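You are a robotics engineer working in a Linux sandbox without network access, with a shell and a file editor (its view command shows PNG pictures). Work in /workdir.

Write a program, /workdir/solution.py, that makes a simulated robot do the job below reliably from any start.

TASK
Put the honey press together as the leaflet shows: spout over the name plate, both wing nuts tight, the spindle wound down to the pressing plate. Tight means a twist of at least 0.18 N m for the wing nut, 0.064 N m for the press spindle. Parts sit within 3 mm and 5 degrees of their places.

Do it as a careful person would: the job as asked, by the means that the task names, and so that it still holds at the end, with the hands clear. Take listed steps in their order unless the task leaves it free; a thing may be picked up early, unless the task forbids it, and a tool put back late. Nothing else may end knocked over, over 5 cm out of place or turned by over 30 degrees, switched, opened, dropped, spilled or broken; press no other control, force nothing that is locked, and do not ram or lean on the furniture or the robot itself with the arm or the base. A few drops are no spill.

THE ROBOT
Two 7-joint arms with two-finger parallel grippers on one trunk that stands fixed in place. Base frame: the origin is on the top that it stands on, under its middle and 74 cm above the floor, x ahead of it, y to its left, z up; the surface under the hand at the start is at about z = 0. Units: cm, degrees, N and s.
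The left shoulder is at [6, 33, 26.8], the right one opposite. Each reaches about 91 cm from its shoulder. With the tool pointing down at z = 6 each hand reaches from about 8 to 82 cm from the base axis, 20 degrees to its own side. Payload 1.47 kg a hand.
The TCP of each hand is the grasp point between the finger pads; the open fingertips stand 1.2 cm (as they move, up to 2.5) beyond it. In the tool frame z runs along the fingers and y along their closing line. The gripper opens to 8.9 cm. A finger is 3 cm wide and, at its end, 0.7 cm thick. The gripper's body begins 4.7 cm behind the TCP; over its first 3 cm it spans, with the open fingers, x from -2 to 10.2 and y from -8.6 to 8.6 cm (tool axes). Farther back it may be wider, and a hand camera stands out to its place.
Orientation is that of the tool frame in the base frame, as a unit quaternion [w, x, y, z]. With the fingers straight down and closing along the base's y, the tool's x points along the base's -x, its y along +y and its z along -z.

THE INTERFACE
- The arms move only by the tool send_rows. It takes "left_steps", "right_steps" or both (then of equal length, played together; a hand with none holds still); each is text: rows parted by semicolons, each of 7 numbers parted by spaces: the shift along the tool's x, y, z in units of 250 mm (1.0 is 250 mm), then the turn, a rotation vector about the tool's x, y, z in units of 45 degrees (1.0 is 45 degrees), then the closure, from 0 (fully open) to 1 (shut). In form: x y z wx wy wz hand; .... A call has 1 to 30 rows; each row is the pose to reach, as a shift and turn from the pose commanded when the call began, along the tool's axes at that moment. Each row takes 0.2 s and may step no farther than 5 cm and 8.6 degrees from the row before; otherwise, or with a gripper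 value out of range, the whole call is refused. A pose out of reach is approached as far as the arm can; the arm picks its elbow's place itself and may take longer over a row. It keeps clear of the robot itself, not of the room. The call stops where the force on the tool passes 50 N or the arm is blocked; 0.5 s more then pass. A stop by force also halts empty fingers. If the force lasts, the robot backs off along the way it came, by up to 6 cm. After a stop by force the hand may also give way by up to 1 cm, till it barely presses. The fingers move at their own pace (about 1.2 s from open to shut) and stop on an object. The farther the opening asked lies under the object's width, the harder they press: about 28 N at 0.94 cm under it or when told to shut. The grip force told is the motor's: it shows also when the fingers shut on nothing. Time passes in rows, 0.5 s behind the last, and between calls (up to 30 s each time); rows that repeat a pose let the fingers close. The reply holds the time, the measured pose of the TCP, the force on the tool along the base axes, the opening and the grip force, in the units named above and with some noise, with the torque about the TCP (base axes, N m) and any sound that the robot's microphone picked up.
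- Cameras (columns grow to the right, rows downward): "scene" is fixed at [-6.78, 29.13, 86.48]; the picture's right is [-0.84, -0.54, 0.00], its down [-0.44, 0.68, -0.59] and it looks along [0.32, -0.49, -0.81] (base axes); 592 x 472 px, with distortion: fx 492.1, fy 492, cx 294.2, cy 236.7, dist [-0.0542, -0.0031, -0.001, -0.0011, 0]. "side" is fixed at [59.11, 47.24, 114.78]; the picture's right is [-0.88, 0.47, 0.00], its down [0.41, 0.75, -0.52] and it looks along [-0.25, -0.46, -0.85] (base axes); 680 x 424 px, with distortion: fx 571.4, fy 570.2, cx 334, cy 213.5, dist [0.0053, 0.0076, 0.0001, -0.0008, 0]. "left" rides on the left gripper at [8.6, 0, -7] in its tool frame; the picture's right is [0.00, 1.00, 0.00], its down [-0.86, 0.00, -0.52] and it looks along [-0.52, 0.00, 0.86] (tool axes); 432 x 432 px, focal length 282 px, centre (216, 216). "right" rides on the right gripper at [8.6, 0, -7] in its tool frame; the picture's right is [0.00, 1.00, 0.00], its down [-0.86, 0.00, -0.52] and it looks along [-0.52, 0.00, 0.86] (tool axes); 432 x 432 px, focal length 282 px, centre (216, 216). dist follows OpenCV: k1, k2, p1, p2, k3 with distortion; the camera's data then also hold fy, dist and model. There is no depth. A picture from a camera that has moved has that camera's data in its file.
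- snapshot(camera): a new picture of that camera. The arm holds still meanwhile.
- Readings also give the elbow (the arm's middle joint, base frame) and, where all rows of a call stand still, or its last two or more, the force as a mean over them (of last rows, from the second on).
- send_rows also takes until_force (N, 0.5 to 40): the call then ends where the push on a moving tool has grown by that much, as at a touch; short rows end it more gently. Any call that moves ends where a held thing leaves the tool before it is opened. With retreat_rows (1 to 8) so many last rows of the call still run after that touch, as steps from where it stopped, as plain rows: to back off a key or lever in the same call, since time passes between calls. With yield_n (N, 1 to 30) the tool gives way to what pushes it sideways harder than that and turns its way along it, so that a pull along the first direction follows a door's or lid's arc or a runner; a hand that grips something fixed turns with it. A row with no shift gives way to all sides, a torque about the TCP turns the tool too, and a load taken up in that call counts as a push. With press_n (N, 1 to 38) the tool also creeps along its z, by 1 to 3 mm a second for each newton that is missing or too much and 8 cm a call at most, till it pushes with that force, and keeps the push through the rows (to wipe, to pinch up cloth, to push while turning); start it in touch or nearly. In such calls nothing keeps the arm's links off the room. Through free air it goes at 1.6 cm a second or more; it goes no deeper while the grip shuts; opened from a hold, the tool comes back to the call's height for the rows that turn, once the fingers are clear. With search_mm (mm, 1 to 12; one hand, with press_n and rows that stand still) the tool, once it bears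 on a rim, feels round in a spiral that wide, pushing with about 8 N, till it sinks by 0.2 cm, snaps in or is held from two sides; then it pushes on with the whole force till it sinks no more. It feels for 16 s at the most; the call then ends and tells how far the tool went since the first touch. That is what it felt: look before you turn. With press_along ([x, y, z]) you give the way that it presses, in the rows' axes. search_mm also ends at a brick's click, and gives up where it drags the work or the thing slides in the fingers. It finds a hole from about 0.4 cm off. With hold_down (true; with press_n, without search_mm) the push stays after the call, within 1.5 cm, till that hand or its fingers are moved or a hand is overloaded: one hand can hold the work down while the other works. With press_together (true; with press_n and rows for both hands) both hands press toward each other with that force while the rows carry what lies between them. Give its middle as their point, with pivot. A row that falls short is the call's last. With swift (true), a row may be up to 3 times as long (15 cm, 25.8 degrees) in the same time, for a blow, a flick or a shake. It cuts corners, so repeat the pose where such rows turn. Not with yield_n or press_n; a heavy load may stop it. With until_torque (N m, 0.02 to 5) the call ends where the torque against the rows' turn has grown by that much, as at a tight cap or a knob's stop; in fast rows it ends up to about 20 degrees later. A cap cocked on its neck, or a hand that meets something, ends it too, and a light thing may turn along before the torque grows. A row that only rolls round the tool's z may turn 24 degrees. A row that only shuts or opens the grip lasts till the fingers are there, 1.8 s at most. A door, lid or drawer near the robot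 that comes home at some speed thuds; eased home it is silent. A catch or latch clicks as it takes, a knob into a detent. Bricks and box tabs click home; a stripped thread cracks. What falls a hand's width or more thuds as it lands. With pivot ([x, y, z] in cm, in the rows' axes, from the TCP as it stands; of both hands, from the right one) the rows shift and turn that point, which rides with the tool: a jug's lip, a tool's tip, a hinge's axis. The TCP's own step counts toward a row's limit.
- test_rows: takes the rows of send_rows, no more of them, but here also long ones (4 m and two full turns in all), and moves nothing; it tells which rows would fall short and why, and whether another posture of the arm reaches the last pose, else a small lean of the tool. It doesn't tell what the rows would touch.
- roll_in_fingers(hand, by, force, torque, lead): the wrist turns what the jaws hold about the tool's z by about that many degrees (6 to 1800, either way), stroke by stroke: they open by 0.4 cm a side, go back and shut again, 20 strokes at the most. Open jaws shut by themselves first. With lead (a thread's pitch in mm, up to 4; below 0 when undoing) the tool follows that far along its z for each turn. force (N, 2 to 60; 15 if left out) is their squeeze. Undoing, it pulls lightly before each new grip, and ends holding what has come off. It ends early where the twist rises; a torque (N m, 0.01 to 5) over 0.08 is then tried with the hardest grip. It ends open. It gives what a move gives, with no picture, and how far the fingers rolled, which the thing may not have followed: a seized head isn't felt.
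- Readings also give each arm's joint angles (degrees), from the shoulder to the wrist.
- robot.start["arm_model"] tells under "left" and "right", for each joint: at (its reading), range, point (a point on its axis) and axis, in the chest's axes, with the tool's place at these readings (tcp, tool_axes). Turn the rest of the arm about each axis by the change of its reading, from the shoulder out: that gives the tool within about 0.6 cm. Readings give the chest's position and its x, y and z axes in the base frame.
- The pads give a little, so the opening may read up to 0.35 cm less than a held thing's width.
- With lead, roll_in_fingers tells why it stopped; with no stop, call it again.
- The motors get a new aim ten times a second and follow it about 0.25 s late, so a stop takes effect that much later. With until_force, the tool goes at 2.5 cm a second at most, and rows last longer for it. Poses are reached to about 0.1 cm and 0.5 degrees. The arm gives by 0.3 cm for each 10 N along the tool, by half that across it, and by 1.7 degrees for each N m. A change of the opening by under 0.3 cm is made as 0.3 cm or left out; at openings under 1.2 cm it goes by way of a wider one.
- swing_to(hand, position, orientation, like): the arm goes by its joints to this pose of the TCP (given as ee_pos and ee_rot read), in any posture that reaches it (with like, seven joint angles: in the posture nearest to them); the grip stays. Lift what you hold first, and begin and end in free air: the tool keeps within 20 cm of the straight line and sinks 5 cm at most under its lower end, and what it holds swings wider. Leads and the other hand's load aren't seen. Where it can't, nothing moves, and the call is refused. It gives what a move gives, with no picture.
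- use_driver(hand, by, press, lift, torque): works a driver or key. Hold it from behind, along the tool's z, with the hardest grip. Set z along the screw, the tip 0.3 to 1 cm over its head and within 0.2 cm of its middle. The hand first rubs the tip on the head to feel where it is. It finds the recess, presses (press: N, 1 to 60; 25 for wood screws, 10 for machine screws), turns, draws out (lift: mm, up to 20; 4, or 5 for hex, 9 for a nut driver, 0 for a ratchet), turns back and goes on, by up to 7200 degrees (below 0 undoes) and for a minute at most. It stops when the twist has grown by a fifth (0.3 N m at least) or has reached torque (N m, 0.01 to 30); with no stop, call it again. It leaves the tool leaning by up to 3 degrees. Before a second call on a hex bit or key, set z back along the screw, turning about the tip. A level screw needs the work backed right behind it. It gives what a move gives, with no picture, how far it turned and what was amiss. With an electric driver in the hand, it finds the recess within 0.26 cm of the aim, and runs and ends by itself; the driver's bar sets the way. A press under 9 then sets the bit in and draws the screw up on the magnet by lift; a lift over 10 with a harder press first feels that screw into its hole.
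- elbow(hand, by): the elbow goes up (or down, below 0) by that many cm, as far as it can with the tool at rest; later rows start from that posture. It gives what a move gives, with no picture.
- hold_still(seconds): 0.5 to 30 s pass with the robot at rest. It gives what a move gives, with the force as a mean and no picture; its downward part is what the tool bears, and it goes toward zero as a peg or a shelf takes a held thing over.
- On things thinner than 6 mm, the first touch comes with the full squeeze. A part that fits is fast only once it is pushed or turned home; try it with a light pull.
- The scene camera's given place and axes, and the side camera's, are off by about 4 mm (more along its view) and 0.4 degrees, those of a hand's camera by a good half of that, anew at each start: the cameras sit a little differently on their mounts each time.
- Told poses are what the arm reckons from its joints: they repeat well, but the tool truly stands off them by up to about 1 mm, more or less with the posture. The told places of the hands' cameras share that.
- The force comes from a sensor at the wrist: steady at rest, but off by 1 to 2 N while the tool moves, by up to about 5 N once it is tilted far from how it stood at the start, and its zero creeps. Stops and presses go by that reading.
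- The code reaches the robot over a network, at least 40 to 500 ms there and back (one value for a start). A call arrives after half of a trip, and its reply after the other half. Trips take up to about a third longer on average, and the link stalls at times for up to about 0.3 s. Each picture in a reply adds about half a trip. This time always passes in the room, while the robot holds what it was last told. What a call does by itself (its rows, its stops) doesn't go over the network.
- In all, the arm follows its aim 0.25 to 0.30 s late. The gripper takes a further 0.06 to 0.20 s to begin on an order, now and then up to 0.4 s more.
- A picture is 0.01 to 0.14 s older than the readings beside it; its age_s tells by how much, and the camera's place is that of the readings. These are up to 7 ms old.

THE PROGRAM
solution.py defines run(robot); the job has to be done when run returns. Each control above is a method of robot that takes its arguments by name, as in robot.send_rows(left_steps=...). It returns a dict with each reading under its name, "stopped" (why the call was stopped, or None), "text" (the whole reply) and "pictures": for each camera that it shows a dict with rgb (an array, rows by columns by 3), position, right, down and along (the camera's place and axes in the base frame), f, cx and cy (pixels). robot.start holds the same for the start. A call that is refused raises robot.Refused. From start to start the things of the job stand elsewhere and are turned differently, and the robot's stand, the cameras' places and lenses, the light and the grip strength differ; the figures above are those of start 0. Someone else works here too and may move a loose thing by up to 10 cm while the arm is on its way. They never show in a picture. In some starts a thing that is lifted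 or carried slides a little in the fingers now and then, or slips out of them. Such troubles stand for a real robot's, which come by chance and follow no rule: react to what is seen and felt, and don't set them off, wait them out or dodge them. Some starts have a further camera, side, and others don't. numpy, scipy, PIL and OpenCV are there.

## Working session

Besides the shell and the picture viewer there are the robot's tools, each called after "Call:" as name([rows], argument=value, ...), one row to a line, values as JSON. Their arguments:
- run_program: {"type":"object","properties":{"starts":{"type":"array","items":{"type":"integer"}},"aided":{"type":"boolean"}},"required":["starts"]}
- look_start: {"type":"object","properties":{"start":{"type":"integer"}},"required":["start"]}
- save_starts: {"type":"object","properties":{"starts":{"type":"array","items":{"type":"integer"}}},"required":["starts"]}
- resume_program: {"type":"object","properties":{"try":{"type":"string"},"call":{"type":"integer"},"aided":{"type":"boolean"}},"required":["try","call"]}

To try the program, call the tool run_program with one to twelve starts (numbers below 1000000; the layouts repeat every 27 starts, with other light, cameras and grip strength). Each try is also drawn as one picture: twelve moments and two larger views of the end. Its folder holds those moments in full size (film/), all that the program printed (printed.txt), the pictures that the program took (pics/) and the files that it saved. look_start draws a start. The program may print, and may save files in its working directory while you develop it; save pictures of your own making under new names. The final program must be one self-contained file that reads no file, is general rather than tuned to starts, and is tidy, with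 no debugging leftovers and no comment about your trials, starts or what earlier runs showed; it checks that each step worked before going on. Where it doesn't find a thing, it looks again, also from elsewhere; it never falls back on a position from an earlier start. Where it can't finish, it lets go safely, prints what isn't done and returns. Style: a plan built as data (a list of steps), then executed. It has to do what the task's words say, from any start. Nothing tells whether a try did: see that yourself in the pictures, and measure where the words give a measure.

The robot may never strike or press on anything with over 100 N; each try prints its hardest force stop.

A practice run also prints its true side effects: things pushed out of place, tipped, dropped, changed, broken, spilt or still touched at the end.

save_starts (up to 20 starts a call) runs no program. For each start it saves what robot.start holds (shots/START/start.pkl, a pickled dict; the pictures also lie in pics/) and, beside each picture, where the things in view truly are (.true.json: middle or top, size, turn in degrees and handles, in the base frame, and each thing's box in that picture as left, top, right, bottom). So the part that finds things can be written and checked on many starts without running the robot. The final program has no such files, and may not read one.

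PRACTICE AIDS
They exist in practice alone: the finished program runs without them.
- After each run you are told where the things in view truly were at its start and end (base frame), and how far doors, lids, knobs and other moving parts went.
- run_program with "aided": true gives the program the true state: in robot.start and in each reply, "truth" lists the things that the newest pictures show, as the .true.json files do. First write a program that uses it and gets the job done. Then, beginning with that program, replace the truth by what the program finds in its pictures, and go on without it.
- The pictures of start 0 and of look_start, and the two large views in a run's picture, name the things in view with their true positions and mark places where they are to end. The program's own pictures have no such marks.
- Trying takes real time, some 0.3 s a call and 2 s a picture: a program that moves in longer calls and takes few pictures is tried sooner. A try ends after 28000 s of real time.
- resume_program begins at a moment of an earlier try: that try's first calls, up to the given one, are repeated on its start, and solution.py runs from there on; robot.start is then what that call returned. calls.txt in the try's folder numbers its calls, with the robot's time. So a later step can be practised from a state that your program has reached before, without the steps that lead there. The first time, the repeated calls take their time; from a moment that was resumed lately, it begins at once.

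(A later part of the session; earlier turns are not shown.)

```bash
cd /workdir; cat src/50_arm.py src/60_hands.py
```

```text
# ---------------------------------------------------------------------------- driving the arms

class Arm:
    """One arm with its gripper and camera."""

    def __init__(self, robot, side, readings):
        self.robot, self.side, self.readings = robot, side, readings
        self.chain = Chain(robot.start['arm_model'][side], np.array(robot.start['chest position']))
        self.closure = 1 - self.reading('gripper_width') / WIDEST
        self.mount = np.zeros(6)            # how the camera truly sits, against what is told
        self.held, self.load = None, None   # the part in the fingers, and its pose in the tool's frame
        self.grip = None
        self.aim = self.tool                # the pose last commanded, from which the rows count

    def reading(self, name):
        return np.array(self.readings[f'{self.side}_{name}'], float)

    @property
    def tool(self):
        w, x, y, z = self.reading('ee_rot')
        return pose(self.reading('ee_pos'), Rotation.from_quat([x, y, z, w]).as_matrix())

    @property
    def joints(self):
        return self.reading('joint angles')

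    @property
    def opening(self):
        return float(self.reading('gripper_width'))

    def call(self, control, **arguments):
        try:
            reply = getattr(self.robot, control)(**arguments)
        except self.robot.Refused as refusal:
            raise Setback(f'{control} was refused: {refusal}') from None
        self.readings.update(reply)
        return reply

    def unhindered(self, reply):
        if reply['stopped']:
            raise Setback(f'the {self.side} arm was {reply["stopped"].split(";")[0]}')

    def send(self, rows, **options):
        """Sends rows, each a shift and a rotation vector along the tool's axes."""
        text = '; '.join(' '.join(f'{v:.5f}' for v in [*(row[:3] / 25), *(row[3:] / 45), np.clip(self.closure, 0, 1)])
                         for row in rows)
        aim = self.aim @ nudge(rows[-1])
        reply = self.call('send_rows', **{f'{self.side}_steps': text}, **options)
        distance, angle = apart(aim, self.tool)
        as_told = distance < 0.2 and angle < 1 and not reply['stopped'] and 'press_n' not in options
        self.aim = aim @ nudge(0.3 * difference(aim, self.tool)) if as_told else self.tool
        return reply

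    def glide(self, goal, step=3.0, **options):
        """Moves straight toward the goal; gives the last reply, which may tell of a stop."""
        while True:
            move = difference(self.aim, goal)
            count = max(1, math.ceil(max(np.linalg.norm(move[:3]) / step, np.linalg.norm(move[3:]) / 8)))
            rows = [move * k / count for k in range(1, min(count, 30) + 1)]
            aim = self.aim @ nudge(rows[-1])
            reply = self.send(rows, **options)
            if count <= 30 or reply['stopped'] or apart(self.tool, aim)[0] > 1 or apart(self.tool, aim)[1] > 3:
                return reply

    def move(self, goal, step=3.0, exact=False):
        """Moves straight to the goal, and with exact corrects what is left over."""
        for _ in range(3):
            self.unhindered(self.glide(goal, step))
            distance, angle = apart(self.tool, goal)
            if distance < (0.07 if exact else 0.3) and angle < (0.3 if exact else 1.2):
                return
        if distance > 0.3 or angle > 1.2:
            raise Setback(f'the {self.side} arm fell short')

    def feel(self, goal, step=1.0, force=6):
        """Moves straight toward the goal until it touches something; gives the way that is left."""
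        self.glide(goal, step, until_force=force)
        return apart(self.tool, goal)[0]

    def orbit(self, middle, angle, pitch, step=8, **options):
        """Turns the tool clockwise about the vertical through a point, sinking as on a thread."""
        tool, count = self.aim, math.ceil(angle / step)
        rows = []
        for part in np.arange(1, count + 1) / count * angle:
            goal = standing(*middle[:2], -pitch * part / 360, -part) @ shift(*-middle[:2]) @ tool
            rows.append(np.r_[difference(tool, goal)[:3], -part * tool[2, :3]])
        return self.send(rows, **options)

    def roll(self, angle):
        count = max(1, math.ceil(abs(angle) / 20))
        self.unhindered(self.send([np.r_[np.zeros(5), angle * k / count] for k in range(1, count + 1)]))

    def swing(self, posture):
        """Goes by the joints to a posture, in short pieces; tells whether the arm took that posture."""
        start = self.joints
        path = self.chain.frames(np.linspace(start, posture, 21))[:, 7]
        chord = np.linspace(path[0, :3, 3], path[-1, :3, 3], 21)
        reply = None
        if np.linalg.norm(path[:, :3, 3] - chord, axis=1).max() < 14 and path[:, 2, 3].min() > chord[:, 2].min() - 3 \
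                and np.all(np.abs(posture - start) < [90, 90, 90, 90, 150, 150, 150]):
            x, y, z, w = Rotation.from_matrix(path[-1, :3, :3]).as_quat()
            with contextlib.suppress(Setback):
                reply = self.call('swing_to', hand=self.side, position=path[-1, :3, 3].tolist(),
                                  orientation=[w, x, y, z], like=posture.tolist())
        if reply is None:
            return np.abs(posture - start).max() > 30 and self.swing((start + posture) / 2) and self.swing(posture)
        self.aim = self.tool
        self.unhindered(reply)
        return np.abs(self.joints - posture).max() < 12

    def open(self, width):
        self.closure = 1 - width / WIDEST
        self.send([np.zeros(6)])

    def rest(self, seconds=0.5):
        self.call('hold_still', seconds=seconds)

    def picture(self):
        self.rest()
        return View(self.call('snapshot', camera=self.side)['pictures'][self.side], self)



# ---------------------------------------------------------------------------- grips

@dataclass(eq=False)
class Grip:
    at: np.ndarray          # the tool's pose in the part's frame
    width: float            # of the part between the pads
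    opening: float          # of the jaws on the way in and out
    cost: float = 0.0
    beside: float = 0.0     # how far along its x the hand comes down before it slides to the grip
    back: float = 0.0       # how far it draws back along its z before it rises from the part
    rough: bool = False     # whether the part may turn in the jaws as they close

    def holds(self, opening):
        return opening > 0.2 if self.rough else abs(opening - self.width) < min(0.6, 0.1 + self.width / 5)

    def entry(self, T):
        return T @ self.at @ shift(self.beside)


def pinch(point, azimuth, tilt, depth, width):
    """The tool pose whose jaws close level along the azimuth and reach depth below the point.

    The tool leans by tilt about the closing line; above 0, its camera is on the upper side.
    """
    c, s = math.cos(math.radians(tilt)), abs(math.sin(math.radians(tilt)))
    from_tip = max((depth - 1.5 * s) / c, min(depth / (c + s), 0.6))
    aside = math.copysign(1.5 - (depth - from_tip * c) / s, tilt) if s > 1e-6 else 0.0
    return shift(*point) @ turn('z', azimuth - 90) @ DOWN @ turn('y', tilt) \
        @ shift(aside, 0, from_tip - fingertip(width))


TILTS = (0, 15, -15, 30)


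def wall_grips(radius, rim, depth, width, azimuths):
    return [Grip(pinch(apply(turn('z', a), np.array([radius, 0, rim - 0.8])), a + flip, tilt, depth - 0.8, width),
                 width, 2.6, abs(tilt) / 12) for a in azimuths for flip in (0, 180) for tilt in TILTS]


def upright_grips(kind):
    """The ways to hold a part that stands as it will in the press."""
    if kind == 'pan':
        return wall_grips(5.6, 3.0, 1.6, 0.4, [a for a in range(-150, 181, 15) if abs(a) > 25])
    if kind == 'basket':
        return [Grip(pinch((0, 0, z), a, tilt, 1.0, 8.6), 8.6, WIDEST, abs(tilt) / 12 + z - 5.8, beside)
                for a in range(0, 360, 20) for tilt in TILTS for z in (5.8, 7.0) for beside in (3.2, -3.2)]
    if kind == 'plate':
        return [Grip(pinch((0, 0, 3.8), a, tilt, 1.0, 2.2), 2.2, 4.2, abs(tilt) / 12)
                for a in range(0, 360, 20) for tilt in TILTS]
    if kind == 'bar':
        return [Grip(pinch((x, 0, 0.9), a, tilt, 0.65, 3.0), 3.0, 5.0, abs(tilt) / 6 + 2 * abs(x))
                for a in (90, -90) for x in (0, -3, 3) for tilt in TILTS]
    if kind == 'nut':
        return [Grip(pinch((0, 0, 0.9), a, tilt, 0.75, 1.8), 1.8, 3.2, abs(tilt) / 12) for a in (90, -90) for tilt in TILTS] \
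            + [Grip(pinch((0, 0, 1.9), a, tilt, 1.5, 4.0), 4.0, 5.2, 4 + abs(tilt) / 12) for a in (0, 180) for tilt in TILTS]
    return [Grip(pinch((0, 0, 8.4), a, tilt, 1.0 + abs(tilt) / 50, 4.6), 4.6, 6.6, abs(tilt) / 12)
            for a in range(30, 390, 60) for tilt in TILTS]


def righting_grips(kind, T):
    """The grips in which a part that lies on its side at the pose T can be turned upright."""
    back, along = inverse(T), heading(T @ turn('y', -90))
    if kind == 'spindle':
        return [Grip(back @ pinch(apply(T, np.array([0, 0, 8.35])), along + 90, tilt, depth, 4.7), 4.7, 6.4,
                     abs(tilt - 40) / 20 + 2 - depth) for tilt in (50, 40, 30, 15, 0) for depth in (2.0, 1.4)]
    if kind == 'nut' and abs(T[2, 0]) < 0.45:
        # The jaws take it from wing tip to wing tip, and follow its roll as far as the table lets them.
        middle, bank = apply(T, np.array([0, 0, 1.8])), 0.6 * math.atan(T[2, 0] / T[2, 1])
        deepest = middle[2] + 0.1 - 2.7 * abs(math.sin(bank))
        return [Grip(turn('z', math.degrees(bank)) @ back @ pinch(middle, along + side, tilt, depth, 4.0), 4.0, 5.2,
                     abs(tilt) / 30 / depth + 4 * (min(deepest, 1.0) - depth))
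                for side, tilt in ((-90, 0), (-90, -10), (-90, -20), (-90, -30), (90, 0), (90, 35), (90, 50))
                for depth in {min(deepest, 1.0), min(deepest, 0.65)} if abs(tilt) < 15 or depth > 0.62]
    if kind == 'bar' and abs(T[2, 1]) > 0.9:
        return [Grip(back @ pinch(apply(T, np.array([0, 0, 1.2])) + [0, 0, 0.6], along + side, tilt, 0.6, 2.4), 2.4, 3.4,
                     abs(tilt) / 12, back=3) for side in (0, 180) for tilt in (0, 15, -15)]
    if kind == 'basket' and abs(T[2, 1]) > 0.9:
        return [Grip(back @ pinch(apply(T, np.array([0, 0, 3.5])), along + side, tilt, 0.7, 8.6), 8.6, WIDEST, abs(tilt) / 30)
                for side in (90, -90) for tilt in (0, 15, -15, 30, -30, 45)]
    return []


def rough_grips(kind, T):
    """Grips on a part however it lies; best are those where the pads meet it at places that face each other."""
    solids, grips = SHAPES[kind], []
    middle = shift(*bulk(kind)[:, :3].mean(0))
    along = heading(T @ turn('y', -90)) if lean(T) > 25 else heading(T)
    for azimuth, tilt in itertools.product(range(0, 360, 15), (0, 15, -15, -30, 35, 50)):
        tool = middle @ pose(axes=(inverse(T) @ turn('z', along + azimuth) @ DOWN @ turn('y', tilt))[:3, :3])
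        eye = (tool @ shift(z=-500))[:3, 3]
        x, y, z = apply(inverse(tool), np.concatenate([solid.edges(eye, 0.1)[0] for solid in solids])).T
        for aside, tips in itertools.product(np.arange(-3, 3.1, 0.5), z.min() + np.arange(0.6, 3.5, 0.3)):
            between, well_on = (np.abs(x - aside) < 1.6) & (z < tips + 0.1), (np.abs(x - aside) < 1.2) & (z < tips - 0.3)
            if not well_on.any():
                continue
            low, high = y[between].min(), y[between].max()
            a, b = (np.c_[x, z][well_on & touches] for touches in (y < low + 0.06, y > high - 0.06))
            if len(a) and len(b) and high - low < 8.3:
                skew = np.linalg.norm(np.maximum(0, np.maximum(a.min(0) - b.max(0), b.min(0) - a.max(0)))) / (high - low)
                both = np.r_[a, b]
                cost = 8 * skew + np.linalg.norm(both.mean(0)) / 2 + 0.3 / (0.2 + np.ptp(both, axis=0).max()) \
                    + np.hypot(aside - both[:, 0].mean(), tips - 0.8 - both[:, 1].mean()) / 2 + abs(tilt) / 60
                ends = tool @ shift(aside, (low + high) / 2, tips)
                if skew < 0.6 and (T @ ends)[2, 3] > 0.1 + 1.5 * abs((T @ ends)[2, 0]):
                    grips.append(Grip(ends @ shift(z=-fingertip(high - low)), high - low,
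                                      min(WIDEST, math.ceil(2 * (high - low + 0.8)) / 2), cost, rough=True))
    return grips


def nearly_upright(kind, T):
    """Attitudes in which a part that lay at T is let go so that it comes to stand; best first."""
    return [turn('x', math.copysign(angle, T[2, 1])) for angle in ((35, 42, 49) if kind == 'bar' else (10, 20, 30))]


def shifts(kind, T):
    """Ways to bring a part elsewhere on the table, as grips and the attitude to leave it in; best first."""
    level = nudge(np.r_[0, 0, 0, unit(np.cross(T[:3, 2], (0, 0, 1))) * (lean(T) - 86)]) @ T if lean(T) > 97 else T
    if lean(T) > 25:
        yield righting_grips(kind, T), level
    elif kind == 'basket':
        yield wall_grips(4.03, 8.0, 2.1, 0.5, range(0, 360, 20)), shift()
    elif kind != 'spindle':
        yield upright_grips(kind), shift()
    yield rough_grips(kind, T), level


def bulk(kind):
    """Spheres that enclose a part, for its clearance while it is carried."""
    def ring(radius, z, size):
        return [(radius * math.cos(a), radius * math.sin(a), z, size) for a in np.radians(np.arange(0, 360, 30))]

    return np.array({
        'pan': ring(4.6, 1.5, 1.7) + [(0, 0, 1.5, 1.6), (7.9, 0, 1.0, 1.0)],
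        'basket': ring(3.0, 1.5, 1.7) + ring(3.0, 4, 1.7) + ring(3.0, 6.5, 1.7),
        'plate': ring(3.0, 0.6, 1.1) + [(0, 0, 1.2, 1.3)],
        'bar': [(x, 0, 1.0, 1.7) for x in np.linspace(-8.5, 8.5, 11)],
        'nut': [(0, 0, 0.8, 1.1), (1.3, 0, 1.4, 1.0), (-1.3, 0, 1.4, 1.0)],
        'spindle': ring(1.6, 8.4, 1.1) + [(0, 0, z, 0.7) for z in np.linspace(0.6, 7, 7)]}[kind])
```

```bash
cd /workdir; cat src/65_move.py
```

```text
# ---------------------------------------------------------------------------- moving about

PARKED = {'left': np.array([-10.0, -20, 0, 95, 0, 105, 0]), 'right': np.array([-8.0, -50, 8, 95, 0, 105, 0])}


class NoRoom(Setback):
    """The arm cannot get there and keep clear of the room."""


def kind_of(name):
    return name.split()[0]


def shape_of(name, T):
    return placed(SHAPES[kind_of(name)], T)


def lifted(T, spheres, height):
    """A pose raised, if need be, until the spheres that ride with it are above a height."""
    return shift(z=max(0, height - np.min(apply(T, spheres[:, :3])[:, 2] - spheres[:, 3]))) @ T


class Bench:
    """What is known of the room: the table's corner between two walls, the things and the clutter.

    Until it has been seen, the walls are taken to be as near as the arms allow, and the back of
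    the table to be full of tall things.
    """

    def __init__(self):
        self.corner = np.array([64.0, -47.0])
        self.clutter = [box((45, 200), (-200, 200), (0, 28))]
        self.poses = {}

    def things(self, without=()):
        return self.clutter + [solid for name, T in self.poses.items() if name not in without for solid in shape_of(name, T)]

    def travel_height(self):
        """The height above which the hand and its load clear the press."""
        return 3 + max([STUD_TOP + 1.2] + [solid.corners[:, 2].max() for name, T in self.poses.items()
                                           if name != 'leaflet' for solid in shape_of(name, T)])

    def solids(self, without=(), floor=0):
        x, y = self.corner
        return [box((-40, 200), (-200, 200), (-50, floor)), box((x, 300), (-300, 300), (0, 300)),
                box((-300, 300), (-300, y), (0, 300))] + self.things(without)

    def part_gap(self, name, poses, table=False):
        """How far a part stays from all else, in each of an array of poses."""
        spheres = bulk(kind_of(name))
        gaps = room_gap(carried(poses.reshape(-1, 4, 4), spheres), spheres[:, 3], self.solids([name])[not table:])
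        return gaps.reshape(poses.shape[:-2])


class Mover:
    """Takes one arm at a time to where it is needed, while the other is parked.

    The hand travels high, and goes straight down to its work and straight up from it.
    """

    def __init__(self, robot, bench):
        readings = dict(robot.start)
        self.bench = bench
        self.arms = [Arm(robot, side, readings) for side in ('right', 'left')]

    def other(self, arm):
        return self.arms[1 - self.arms.index(arm)]

    def rest_of_robot(self, arm, posture):
        other = self.other(arm)
        return np.concatenate([beads(*piece) for piece in MAST]
                              + [other.chain.column, other.chain.body(posture, WIDEST) + [0, 0, 0, 2.5]])

    def room(self, arm, openings, without=()):
        return Room(self.bench.solids([*without, arm.held]), self.rest_of_robot(arm, PARKED[self.other(arm).side]), openings)

    def travel(self, arm, held, load, openings=None, parked=True):
        """The room for travel with a part at the pose load in the hand."""
        spheres = bulk(kind_of(held)) if held else np.zeros((0, 4))
        spheres[:, :3] = apply(load if held else np.eye(4), spheres[:, :3])
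        other = self.other(arm)
        return Room(self.bench.solids([held], floor=10), self.rest_of_robot(arm, PARKED[other.side] if parked else other.joints),
                    openings or (arm.opening,), spheres)

    def rise(self, arm):
        up = lifted(arm.tool, self.travel(arm, arm.held, arm.load).hand, self.bench.travel_height())
        if apart(arm.tool, up)[0] > 0.5:
            arm.unhindered(arm.glide(up, step=2))

    def swing(self, arm, posture, room):
        for tilt in (20, 70, 70) if arm.held else (180, 180):
            way = arm.chain.way(arm.joints, posture, room, tilt)
            if way and all(arm.swing(q) for q in way):
                return
        raise NoRoom(f'there is no clear way for the {arm.side} arm')

    def park(self, arm):
        if np.abs(arm.joints - PARKED[arm.side]).max() > 12:
            self.rise(arm)
            self.swing(arm, PARKED[arm.side], self.travel(arm, arm.held, arm.load, parked=False))

    def plan(self, arm, routes, openings=None, without=(), carrying=None):
        """The routes that this arm can run, best first. Each gains two corners at the height for
        travel: one well clear of the walls, and one straight above its beginning.

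        With carrying, a (part, load, posture), the plan is for a later moment.
        """
        if not routes:
            return []
        if carrying is None:
            self.rise(arm)
        held, load, posture = carrying or (arm.held, arm.load, arm.joints)
        travel, height = self.travel(arm, held, load, openings), self.bench.travel_height()
        tops = np.array([lifted(route.corners[0], travel.hand, height) for route in routes])
        entries = np.array([shift(-x, y) @ tops for x in (0, 2) for y in (0, 2)])
        first = np.argmax([travel.hand_gap(tools) >= 0 for tools in entries], 0)
        routes = [Route([entries[first[k], k], tops[k], *route.corners], route.cost, route.choice)
                  for k, route in enumerate(routes)]
        routes = solve(arm.chain, posture, routes, self.room(arm, openings or (arm.opening,), without), travel)
        return [route for route in routes if not held or route.straight or route.posture[5] * posture[5] > 0]

    def start(self, arm, routes):
        """Brings the arm above the beginning of the first planned route that it can get to."""
        self.park(self.other(arm))
        tried, before = [], arm.joints
        for route in routes:
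            if len(tried) < 6 and all(np.abs(route.posture - posture).max() > 25 for posture in tried):
                tried.append(route.posture)
                with contextlib.suppress(NoRoom):
                    if route.straight and np.abs(arm.joints - before).max() < 3:
                        arm.move(route.corners[0])
                    else:
                        self.swing(arm, route.posture, self.travel(arm, arm.held, arm.load))
                    arm.move(route.corners[1])
                    return route
        raise NoRoom(f'the {arm.side} arm has no room')

    def go(self, arm, routes, openings=None, without=()):
        return self.start(arm, self.plan(arm, routes, openings, without))

    def look(self, arm, point, distances, tilts, azimuths, spots=None, without=()):
        """Takes a picture of a point. The choices are dicts of value: cost; spots should be in sight."""
        routes = []
        for (distance, a), (tilt, b), (azimuth, c) in itertools.product(distances.items(), tilts.items(), azimuths.items()):
            tool = viewpoint(point, azimuth, tilt, distance)
            hidden = 0 if spots is None else np.mean(concealed((tool @ CAMERA)[:3, 3], spots, self.bench.things(without)))
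            routes.append(Route([tool], a + b + c + 8 * hidden))
        arm.move(self.go(arm, routes).corners[-1], step=2)
        return arm.picture()


def viewpoint(point, azimuth, tilt, distance):
    """The tool pose that shows a point a little above the picture's middle, clear of the fingers."""
    sight = np.array([-math.sin(math.radians(24)), 0, math.cos(math.radians(24))])
    return shift(*point) @ turn('z', azimuth + 180) @ DOWN @ turn('y', tilt) @ shift(*-(CAMERA[:3, 3] + distance * sight))


def around(azimuth):
    """Azimuths to choose from, with their costs."""
    return {azimuth + aside: abs(aside) / 25 for aside in (0, 30, -30, 60, -60)}
```

```bash
cd /workdir; cat src/70_scout.py
```

```text
# ---------------------------------------------------------------------------- looking about

STATIONS = [(33, -32, 180), (33, 8, 180), (30, 22, 90), (30, -5, 0), (36, -30, 0), (26, -52, -30)]
LARGE = ('leaflet', 'rest', 'basket', 'pan', 'plate', 'bar')
SMALL = ('spindle', 'nut 1', 'nut 2')
NEAR = {'pan': 25, 'basket': 24, 'plate': 22, 'bar': 25, 'nut': 18, 'spindle': 22}     # distances for a close look
FIRM = 0.27         # the least support that a fit from close by must have
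SURE = 0.34         # the least, where the part may as well be elsewhere
GOOD = 0.42         # with this much, no other fit is looked for
FEW = 50            # fewer edge points than this tell too little


class Scout:
    """Keeps the bench up to date by looking."""

    def __init__(self, mover):
        self.mover, self.bench, self.poses = mover, mover.bench, mover.bench.poses
        self.mounted = set()        # the parts that are on the press and move with it
        self.offered = {}           # where parts were last known on the press, before they were seen to sit
        self.refuted = []           # kinds and poses that a close look did not bear out
        self.calibrated, self.surveys = set(), 0
        feet = [arm.chain.shoulder[:2] for arm in mover.arms] + [(0, 0)]
        self.robot = [tube(radius, span, at=shift(*foot)) for foot in feet for radius, span in ((6.8, (0, 2)), (5, (0, 22)))]

    def area(self, views, cell, middle=None, radius=None, without=()):
        x, y = self.bench.corner
        low, high = np.array([1, y + 0.5]), np.array([x - 0.5, 52])
        if middle is not None:
            low, high = np.maximum(low, middle[:2] - radius), np.minimum(high, middle[:2] + radius)
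        return Map(views, low, high, cell, self.robot + self.bench.things(without))

    def survey(self):
        """Looks over the whole table, each time from other places, and finds all that is loose."""
        arm, views = self.mover.arms[0], []
        arm.open(WIDEST)
        aside = 5 * math.sin(2.3 * self.surveys)
        for x, y, azimuth in STATIONS:
            point = (x - aside, max(y + aside, self.bench.corner[1] + 15), 0)
            with contextlib.suppress(NoRoom):
                views.append(self.mover.look(arm, point, {52: 0, 46: 1}, {24: 0, 12: 0.7}, around(azimuth + 4 * aside)))
            if views and 'frame' not in self.poses:
                low, high = Map(views, (0, -90), (95, 40), 0.4, []).extent()
                self.bench.corner = np.array([max(high[0], self.bench.corner[0]), min(low[1], self.bench.corner[1])])
        self.surveys += 1
        self.find_frame(views)
        if arm not in self.calibrated:
            views += self.calibrate(arm)
        self.find_loose(views)

    def find_frame(self, views):
        area = self.area(views, 0.4)
        area.known = self.robot
        fits = identify(area, 'frame')
        if not fits or fits[0].score < 0.3:
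            raise Setback('the frame is not in sight')
        old = self.poses.setdefault('frame', fits[0].pose)
        new = min((fits[0].pose @ turn('z', a) for a in (0, 180)), key=lambda T: apart(old, T)[1])
        if apart(old, new)[0] > 0.5 or apart(old, new)[1] > 2:
            self.move_press(new)
            self.calibrated.clear()

    def move_press(self, frame):
        change = levelled(frame, 0) @ inverse(self.poses['frame'])
        for name in self.mounted | {'frame'}:
            self.poses[name] = change @ self.poses[name]

    def find_loose(self, views):
        self.bench.clutter = []
        for name in set(LARGE + SMALL) - self.mounted:
            self.poses.pop(name, None)
        self.poses.update(self.offered)
        self.offered.clear()
        for names, cell in ((LARGE, 0.4), (SMALL, 0.25)):
            for name in names:
                if name not in self.poses:
                    self.find(name, self.area(views, cell))
            self.bench.clutter = self.bench.clutter or self.area(views, 0.4).clutter()

    def find(self, name, area):
        """Takes the likeliest place for a thing; less likely are those where a close look has failed."""
        def merit(fit):
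            return fit.score * fit.support / (1 + (apart(fit.pose, self.poses['frame'])[0] / 60) ** 2)

        def doubt(fit):
            return sum(other == kind and apart(T, fit.pose)[0] < 3 for other, T in self.refuted)

        kind = kind_of(name)
        fits = [fit for fit in identify(area, kind, 4) if merit(fit) > 0.06
                and not (kind in NEAR and overlaps(kind, fit.pose, area.known))]
        if fits:
            self.poses[name] = max(fits, key=lambda fit: merit(fit) * 0.3 ** doubt(fit)).pose

    def calibrate(self, arm):
        """Looks at the frame from four sides and finds from that how the camera sits on the hand."""
        views, frame = [], levelled(self.poses['frame'], 0)
        for azimuth in (-90, 0, 90, 180):
            with contextlib.suppress(NoRoom):
                views.append(self.mover.look(arm, apply(frame, np.array([0, 0, 4])), {30: 0, 35: 1}, {0: 0, 10: 1}, around(azimuth)))
        solids, others = SHAPES['frame'], [solid for name in self.mounted for solid in shape_of(name, self.poses[name])]
        sights = [(view, solids, lambda v, told=view.told: inverse(told @ nudge(v[:6])) @ frame @ nudge(v[6:]), others)
                  for view in views]
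        fit = fit_edges(sights, (0.15, 0.15, 0.3, 0.2, 0.2, 0.15, 0.6, 0.6, 0.005, 0.02, 0.02, 2), (8, 4, 2, 2))
        if len(views) < 3 or fit.support < FIRM:
            raise Setback('the frame does not show clearly from all sides')
        arm.mount = fit.values[:6]
        self.calibrated.add(arm)
        self.move_press(frame @ nudge(fit.values[6:]))
        return views

    def name_plate(self):
        """Turns the frame's pose so that the name plate is on its -x side."""
        arm = self.mover.arms[0]
        face = np.array([(-6.75, y, 1.1) for y in [*np.linspace(-3, 3, 12), *np.linspace(4.2, 6, 6), *np.linspace(-6, -4.2, 6)]])
        sides = sorted((self.poses['frame'] @ turn('z', a) for a in (0, 180)), key=lambda T: -T[0, 0])
        for side in sides:
            points = apply(side, face)
            choices = {heading(side) + 180 + aside: abs(aside) / 40 for aside in (0, 20, -20, 40, -40)}
            with contextlib.suppress(NoRoom):
                view = self.mover.look(arm, points.mean(0), {28: 0, 34: 0.5}, {0: 0, 10: 1}, choices, points)
                shows = view.sees(points, self.bench.things())
                green = pick_up(view.rgb, view.project(points)[None])[0, :, 1]
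                middle, flanks = green[:12][shows[:12]], green[12:][shows[12:]]
                if min(len(middle), len(flanks)) > 3 and np.median(middle) > 1.35 * np.median(flanks):
                    self.poses['frame'] = side
                    return
        raise Setback('the name plate is not in sight')

    def pose_of(self, name):
        if name not in self.poses:
            raise Setback(f'the {kind_of(name)} is not in sight')
        return self.poses[name]

    def close_views(self, name, distance):
        """Two pictures of a part from different sides, by the first arm that has room for them."""
        middle = apply(self.pose_of(name), bulk(kind_of(name))[:, :3]).mean(0)
        spots = middle + np.c_[np.r_[circle(1.5, 4), [(0, 0)]], np.full(5, 0.5)]
        distances, tilts = {distance: 0, distance + 5: 1, distance + 11: 2}, {0: 0, 15: 0.7, -15: 2.5}
        for arm in self.mover.arms:
            with contextlib.suppress(NoRoom):
                first = self.mover.look(arm, middle, distances, tilts, dict.fromkeys(range(0, 360, 45), 0), spots, [name])
                azimuths = {heading(arm.tool) + a: (180 - abs(a)) / 60 for a in (180, 135, -135, 90, -90, 60, -60, 35, -35)}
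                views = [first, self.mover.look(arm, middle, distances, tilts, azimuths, spots, [name])]
                if arm not in self.calibrated:
                    self.calibrate(arm)
                return middle, views
        raise NoRoom(f'no arm has room to look at the {kind_of(name)}')

    def inspect(self, name):
        """Finds from close by how a part lies. Gives the pictures."""
        kind, T = kind_of(name), self.pose_of(name)
        middle, views = self.close_views(name, NEAR[kind])
        area = self.area(views, 0.15 if name in SMALL else 0.3, middle, 9 if name in SMALL else 18, [name])

        def as_known():
            return [fit_pose(views, SHAPES[kind], T, (0.25, 0.25, 0.2, 1.5, 1.5, 6), (12, 5, 2), area.known)]

        def on_table():
            return identify(area, kind, 2)

        def turned():
            return [fit_pose(views, SHAPES[kind], fit.pose @ turn('z', angle), (0.25, 0.25, 0.2, 1.5, 1.5, 10), (12, 5, 2), area.known)
                    for angle in range(20, {'pan': 360, 'nut': 180, 'spindle': 60}.get(kind, 0), 20)]

        def leaning():
            return [fit_pose(views, SHAPES[kind], guess, (0.6, 0.6, 0.6, 5, 5, 6), (12, 5, 2), area.known)
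                    for guess in propped(kind, fit.pose)]

        fit = Fit(None, 0.0, 0, T)
        first = (as_known, turned, on_table) if lean(T) < 25 and T[2, 3] > 1.5 else (on_table, as_known, turned)
        for search in (*first, leaning):
            if fit.support < GOOD:
                fit = max([fit] + [other for other in search() if other.support > fit.support + 0.04
                                   and other.count > FEW and not overlaps(kind, other.pose, area.known)],
                          key=lambda other: other.support)
        if fit.support < SURE:
            self.refuted.append((kind, T))
            raise Setback(f'the {kind} is no longer where it was')
        self.poses[name] = fit.pose
        return views

    def hiders(self, views, without):
        """What may hide a thing in these pictures: the other things, and what the hand holds."""
        arm = views[0].arm
        held = shape_of(arm.held, arm.tool @ arm.load) if arm.held else []
        return held + self.bench.things([*without, *(arm.held for arm in self.mover.arms)])

    def refit(self, name, views, leeway):
        """Corrects the pose of a thing that should be about where it was. leeway is along the base axes."""
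        T = self.pose_of(name)
        leeway = np.sqrt(np.reshape(leeway, (2, 3)) ** 2 @ T[:3, :3] ** 2).ravel()
        fit = fit_pose(views, SHAPES[kind_of(name)], T, leeway, (12, 5, 2), self.hiders(views, [name]))
        if fit.support < FIRM or apart(T, fit.pose)[0] > 1:
            raise Setback(f'the {kind_of(name)} is no longer where it was')
        self.poses[name] = fit.pose
        return fit.pose

    def see_press(self, views, leeway, singly=None):
        """The poses of the frame and of all that is on it, as these pictures show them.

        They are fitted as one body, and then the part named by singly on its own.
        """
        names, T = self.mounted | {'frame'}, self.poses['frame']
        solids = [solid for name in sorted(names) for solid in shape_of(name, inverse(T) @ self.poses[name])]
        fit = fit_pose(views, solids, T, (leeway, leeway, 0.08, 0.12, 0.12, 4 * leeway), (12, 5, 2), self.hiders(views, names))
        firm = fit.support >= FIRM and apart(T, fit.pose)[0] < 1
        if not firm and fit.count > 2 * FEW:
            raise Setback('the frame is no longer where it was')
        seen = {name: (fit.pose if firm else T) @ inverse(T) @ self.poses[name] for name in names}
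        if singly:
            fit = fit_pose(views, SHAPES[singly], seen[singly], (0.06, 0.06, 0.02, 0.05, 0.05, 0.3), (3, 2),
                           self.hiders(views, [singly]))
            if fit.support >= FIRM and fit.count > FEW:
                seen[singly] = fit.pose
        return seen

    def in_hand(self, arm, view):
        """Finds how the held part sits in the fingers, even if it has slid in them."""
        down = -arm.tool[2, :3]
        pads = shift(z=fingertip(arm.opening) - 0.7) @ turn('y', math.degrees(math.atan2(down[0], down[2])))
        guesses = [(inverse(arm.grip.at), 0.03), (arm.load, 0.015)] \
            + [(shift(*slide * down) @ pads @ turn('y', angle) @ inverse(pads) @ arm.load, 0)
               for slide in (0, 0.5) for angle in (0, 6, -6, 14, -14) if slide or angle]
        fits, others = [], self.bench.things([arm.held])
        for load, favour in guesses:
            fit = fit_pose([view], shape_of(arm.held, inverse(pads) @ load), pads, (0.11, 0.05, 0.22, 2, 4, 2.5),
                           (12, 5, 2), others, held=True)
            fits.append((fit.support + favour, fit.support, fit.pose @ inverse(pads) @ load))
        _, support, load = max(fits, key=lambda fit: fit[0])
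        if support < FIRM:
            raise Setback(f'the {kind_of(arm.held)} does not sit in the fingers as it should')
        arm.load = load
```

```bash
cd /workdir; sed -n 1,260p src/80_job.py
```

```text
# ---------------------------------------------------------------------------- the work

@dataclass
class Thread:
    pitch: float
    end: float          # the height of the part when it is wound down
    twist: float        # N m to which it is tightened
    period: float       # the turn after which it offers the same grip
    grip: Grip


@dataclass
class Seat:
    """A part's place in the frame's axes; for a threaded part, the place where the thread takes."""
    at: np.ndarray
    yaws: tuple         # the turns that it may have there
    entry: float        # how far above its place it first meets the press
    below: str = None   # the part that it is lined up with, if that is not the frame
    thread: Thread = None

    def place(self, poses, yaw):
        """The place in the base frame, given the poses of the frame and of what is on it."""
        T = poses['frame'] @ self.at
        x, y, _ = apply(poses[self.below], np.array([0, 0, self.entry])) if self.below else T[:3, 3]
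        return standing(x, y, T[2, 3], heading(T) + yaw)

    def holds(self, T):
        """Whether a part at the pose T, in the frame's axes, sits in this place."""
        off = T[:3, 3] - self.at[:3, 3]
        turned = 0 if self.yaws == ANY else min(abs(wrap(heading(T) - yaw)) for yaw in self.yaws)
        low = self.thread.end - self.at[2, 3] if self.thread else 0
        return np.linalg.norm(off[:2]) < 0.27 and low - 0.4 < off[2] < 0.25 and lean(T) < 3.5 and turned < 3


ANY = tuple(range(0, 360, 30))
NUT = Thread(0.125, SHOULDER + BAR_TOP, 0.26, 180, Grip(pinch((0, 0, 1.9), 90, 0, 0.45, 0.33), 0.33, 5.4))
SCREW = Thread(0.6, 12.25, 0.14, 60, Grip(pinch((0, 0, 8.4), 30, 0, 1.0, 4.5), 4.5, 6.6))
SEATS = {
    'pan': Seat(shift(z=BASE_TOP), (180,), 0.5),
    'basket': Seat(shift(z=BASE_TOP + PAN_FLOOR), ANY, 0.7, 'pan'),
    'plate': Seat(shift(z=BASE_TOP + PAN_FLOOR + COMB_TOP), ANY, 2.8, 'basket'),
    'bar': Seat(shift(z=SHOULDER), (90, -90), 2.5),
    'nut 1': Seat(shift(0, -POST, STUD_TOP - 0.2), ANY, 0.2, None, NUT),
    'nut 2': Seat(shift(0, POST, STUD_TOP - 0.2), ANY, 0.2, None, NUT),
    'spindle': Seat(shift(z=SHOULDER + BUSH_TOP - 0.6), ANY, 0.6, 'bar', SCREW),
}
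HOVER = 0.5         # the gap at which a part is lined up
FIRST_TURN = 45     # a threaded part is turned by so much before it is let go
AWKWARD = 12        # an errand that costs more than this is hard for the arm
SNUG = 0.06         # N m from which on a thread is turned in small steps


@dataclass
class Errand:
    """An arm's routes to a grip on a part. With stages, the part passes these poses to another
    place on the table; without, it goes to its seat."""
    arm: Arm
    grip: Grip
    routes: list
    cost: float
    stages: tuple = ()


class Job:
    """The steps of the work. Each raises a Setback unless it sees or feels that it has worked."""

    def __init__(self, robot):
        self.bench = Bench()
        self.mover = Mover(robot, self.bench)
        self.scout, self.poses = Scout(self.mover), self.bench.poses
        self.missed = []    # the errands that have failed to take a part since one was last taken

    def prepare(self):
        for arm in self.mover.arms:
            arm.move(shift(z=max(0, 38 - arm.tool[2, 3])) @ arm.tool)
        self.scout.survey()
        self.scout.name_plate()

    # ---- choosing what to do with a part

    def ways_on(self, name, load):
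        """The routes that bring a held part down to its seat."""
        seat = SEATS[name]
        place = seat.place(self.poses, 0)
        stages = [(seat.entry + HOVER, 0), (0, 0)] + [(0, -FIRST_TURN), (11, -FIRST_TURN)] * bool(seat.thread)
        return [Route([place @ standing(0, 0, z, yaw + more) @ inverse(load) for z, more in stages], 0, yaw) for yaw in seat.yaws]

    def picks(self, arm, name, grips, goals):
        """The arm's routes to those of the grips that leave the hand room at one of the goals; best first."""
        def misses(grip):
            return sum(errand.arm is arm and apart(errand.grip.at, grip.at)[1] < 15 for errand in self.missed)

        T, found = self.scout.pose_of(name), []
        grips = [replace(grip, cost=grip.cost + 3 * misses(grip)) for grip in grips if misses(grip) < 2]
        rise = lifted(T, bulk(kind_of(name)), self.bench.travel_height()) @ inverse(T)
        for opening in sorted({grip.opening for grip in grips}):
            group = sorted((grip for grip in grips if grip.opening == opening), key=lambda grip: grip.cost)
            openings = opening, min(grip.width for grip in group)
            gaps = self.mover.room(arm, [opening]).route_gap(
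                [[shift(z=4) @ grip.entry(T), grip.entry(T), T @ grip.at] for grip in group], 1)
            room, routes, taken = self.mover.room(arm, openings, [name]), [], set()
            for k in np.argsort([grip.cost for grip in group] + crowding(gaps)):
                grip = group[k]
                if gaps[k] >= 0 and grip.at[:3, :3].tobytes() not in taken:
                    gap = room.hand_gap(np.array(goals) @ grip.at).max()
                    if gap >= 0:
                        taken.add(grip.at[:3, :3].tobytes())
                        routes.append(Route([rise @ grip.entry(T), grip.entry(T), T @ grip.at, rise @ T @ grip.at],
                                            grip.cost + crowding(gap), grip))
            found += self.mover.plan(arm, routes, openings, [name])
        return sorted(found, key=lambda route: route.cost)

    def errand(self, name, grips, goals, complete):
        """The best errand with one of the grips, if any. complete(arm, grip, picks) plans on from one grip's picks."""
        for arm in self.mover.arms if goals else ():
            picks, found = self.picks(arm, name, grips, goals), []
            for grip in list(dict.fromkeys(pick.choice for pick in picks))[:8]:
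                own = [pick for pick in picks if pick.choice is grip]
                if all(own[0].cost + 1.5 < errand.cost for errand in found):
                    found += filter(None, [complete(arm, grip, own)])
            if found:
                return min(found, key=lambda errand: errand.cost)
        return None

    def errand_to_seat(self, name, grips):
        def complete(arm, grip, picks):
            load = inverse(grip.at)
            puts = self.mover.plan(arm, self.ways_on(name, load), (grip.opening, grip.width), [name], (name, load, picks[0].posture))
            return puts and Errand(arm, grip, picks, picks[0].cost + puts[0].cost)

        return self.errand(name, grips, [SEATS[name].place(self.poses, yaw) for yaw in SEATS[name].yaws], complete)

    def errand_to_spot(self, name, grips, spots):
        """The part is lifted no higher than it needs to be, and carried in a straight line."""
        T, carries = self.poses[name], []
        for lift in (2.5, 6, 12, 20):
            ways = [(shift(z=lift) @ T, shift(z=lift + max(0, T[2, 3] - goal[2, 3])) @ goal, goal) for goal, _ in spots]
            gaps = self.bench.part_gap(name, sampled([way[:2] for way in ways], 2, 30), table=True).min(1)
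            carries += [(way, cost + lift / 3) for way, (_, cost), gap in zip(ways, spots, gaps) if gap > 0.5]

        def complete(arm, grip, picks):
            room = self.mover.room(arm, (grip.opening, grip.width), [name])
            gaps = room.hand_gap(np.array([way for way, _ in carries]).reshape(-1, 4, 4) @ grip.at).reshape(-1, 3).min(1)
            costs = [cost + grip.cost for _, cost in carries] + crowding(gaps)
            away = grip.at @ shift(z=-grip.back)
            routes = [Route([*picks[0].corners[2:5], *(np.array(way) @ grip.at), way[-1] @ away, shift(z=16) @ way[-1] @ away],
                            cost + grip.cost, way) for way, cost in (carries[k] for k in np.argsort(costs) if gaps[k] >= 0)]
            routes = self.mover.plan(arm, routes[:60] + routes[60::len(routes) // 100 + 1], (grip.opening, grip.width), [name])
            return routes and Errand(arm, grip, [route for route in routes if route.choice is routes[0].choice],
                                     routes[0].cost, routes[0].choice)

        return self.errand(name, grips, [goal for goal, _ in spots] if carries else [], complete)

    def free_spots(self, name, attitudes):
        """Poses on the table for a part, with costs: better if they are near, in the open and of an earlier attitude."""
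        T, steps = self.poses[name], np.arange(-42, 43, 3)
        here = apply(T, bulk(kind_of(name))[:, :3]).mean(0)
        places = np.array([(here[0] + x, here[1] + y, 1.0) for x in steps for y in steps if 15 < here[0] + x < 53 and here[1] + y < 26])
        room = np.min([solid.distance(places) for solid in self.bench.solids([name])[1:] + self.scout.robot], 0)
        costs = np.linalg.norm(places - here, axis=1) / 6 + np.maximum(10 - room, 0) * 0.6 \
            + np.maximum(self.bench.corner[1] + 18 - places[:, 1], 0) / 5
        best, spots = [], []
        for k in np.argsort(costs):
            if len(best) < 9 and all(math.dist(places[k], places[j]) > 4 + len(best) / 2 for j in best):
                best.append(k)
        for rank, attitude in enumerate(attitudes):
            attitude = turn('z', heading(T) - heading(attitude)) @ pose(axes=attitude[:3, :3])
            corners = np.concatenate([solid.corners for solid in shape_of(name, attitude)])
            attitude = shift(*-corners.mean(0)[:2], -corners[:, 2].min()) @ attitude
            spots += [(standing(*places[k, :2], 0, yaw) @ attitude, costs[k] + 0.3 * rank + abs(yaw) / 90)
                      for k in best for yaw in range(-120, 121, 30)]
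        gaps = self.bench.part_gap(name, np.array([goal for goal, _ in spots]))
        return [spot for spot, gap in zip(spots, gaps) if gap > 1]

    def awkwardness(self, name, T):
        """The cost of taking a part again that is left lying at T, with the press built up."""
        grips = righting_grips(kind_of(name), T) if lean(T) > 45 else []
        if not grips:
            return 0
        room = self.mover.room(self.mover.arms[0], [grips[0].opening], [name])
        room.solids.append(box((-6, 6), (-10, 10), (0, 18), at=self.poses['frame']))
        gaps = room.route_gap([[shift(z=16) @ T @ grip.at, T @ grip.at] for grip in grips], 4)
        return min([8] + [grip.cost + crowding(gap) for grip, gap in zip(grips, gaps) if gap >= 0])

    @contextlib.contextmanager
    def built_up(self, name, T):
        """Supposes for a while that a part is at T and that the large parts before it are on the press."""
        now = dict(self.poses)
        for part in itertools.takewhile(lambda part: part != name and not SEATS[part].thread, SEATS):
            self.poses[part] = SEATS[part].place(self.poses, SEATS[part].yaws[0])
        self.poses[name] = T
        try:
            yield
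        finally:
            self.poses.update(now)

    def errand_onward(self, name):
        """An errand that brings a part to its seat or, if it must stand for that, sets it upright."""
        kind, T = kind_of(name), self.poses[name]
        if lean(T) < 25:
            return self.errand_to_seat(name, upright_grips(kind))
        if kind == 'spindle':
            return self.errand_to_seat(name, righting_grips(kind, T))
        return self.errand_to_spot(name, righting_grips(kind, T), self.free_spots(name, nearly_upright(kind, T)))

    def errand_aside(self, name):
        """An errand that brings a part out into the open; if it can be, to where there is room to go on with it."""
        kind, T, chance = kind_of(name), self.poses[name], None
        for grips, attitude in shifts(kind, T):
            spots = [(goal, cost + self.awkwardness(name, goal)) for goal, cost in self.free_spots(name, [attitude])
                     if apart(T, goal)[0] > 2 or apart(T, goal)[1] > 20]
            for _ in range(6):
                errand = self.errand_to_spot(name, grips, spots)
                if not errand:
                    break
                tried = errand.stages[-1]
                with self.built_up(name, tried):
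                    if lean(tried) > 25 and not righting_grips(kind, tried) or self.errand_onward(name):
                        return errand
                chance = chance or replace(errand, cost=errand.cost + 10)
                spots = [(goal, cost + 3 * (apart(tried, goal)[0] < 8) * (1 + 2 * (apart(tried, goal)[1] < 50))) for goal, cost in spots]
        return chance

    def next_errand(self, name):
        return self.errand_onward(name) or self.errand_aside(name)

    # ---- taking and putting down

    def above(self, name, grip):
        """The tool pose with the fingertips just over a part, on the way to a grip."""
        T = self.poses[name]
        top = max(solid.corners[:, 2].max() for solid in shape_of(name, T))
        tips = apply(grip.entry(T), finger_spheres(grip.opening)[:, :3])[:, 2].min()
        return shift(z=top + 1.5 - tips) @ grip.entry(T)

    def lower(self, arm, goal):
        if arm.feel(goal) > 0.3:
            raise Setback(f'something is in the way of the {arm.side} hand')

    def clasp(self, arm, name, grip):
        arm.open(0)
        arm.rest()
        if not grip.holds(arm.opening):
            raise Setback(f'the fingers did not close on the {kind_of(name)}')

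    def take(self, name, errand):
        arm, grip, routes = errand.arm, errand.grip, errand.routes
        if arm not in self.scout.calibrated:
            self.scout.calibrate(arm)
            routes = [replace(route, straight=False) for route in routes]
        self.missed.append(errand)
        arm.open(grip.opening)
        self.mover.start(arm, routes)
        for _ in range(2):
            self.scout.refit(name, [arm.picture()], (0.3, 0.3, 0.06, 0.3, 0.3, 3))
            self.lower(arm, self.above(name, grip))
        arm.move(self.above(name, grip), exact=True)
        self.lower(arm, grip.entry(self.poses[name]))
```

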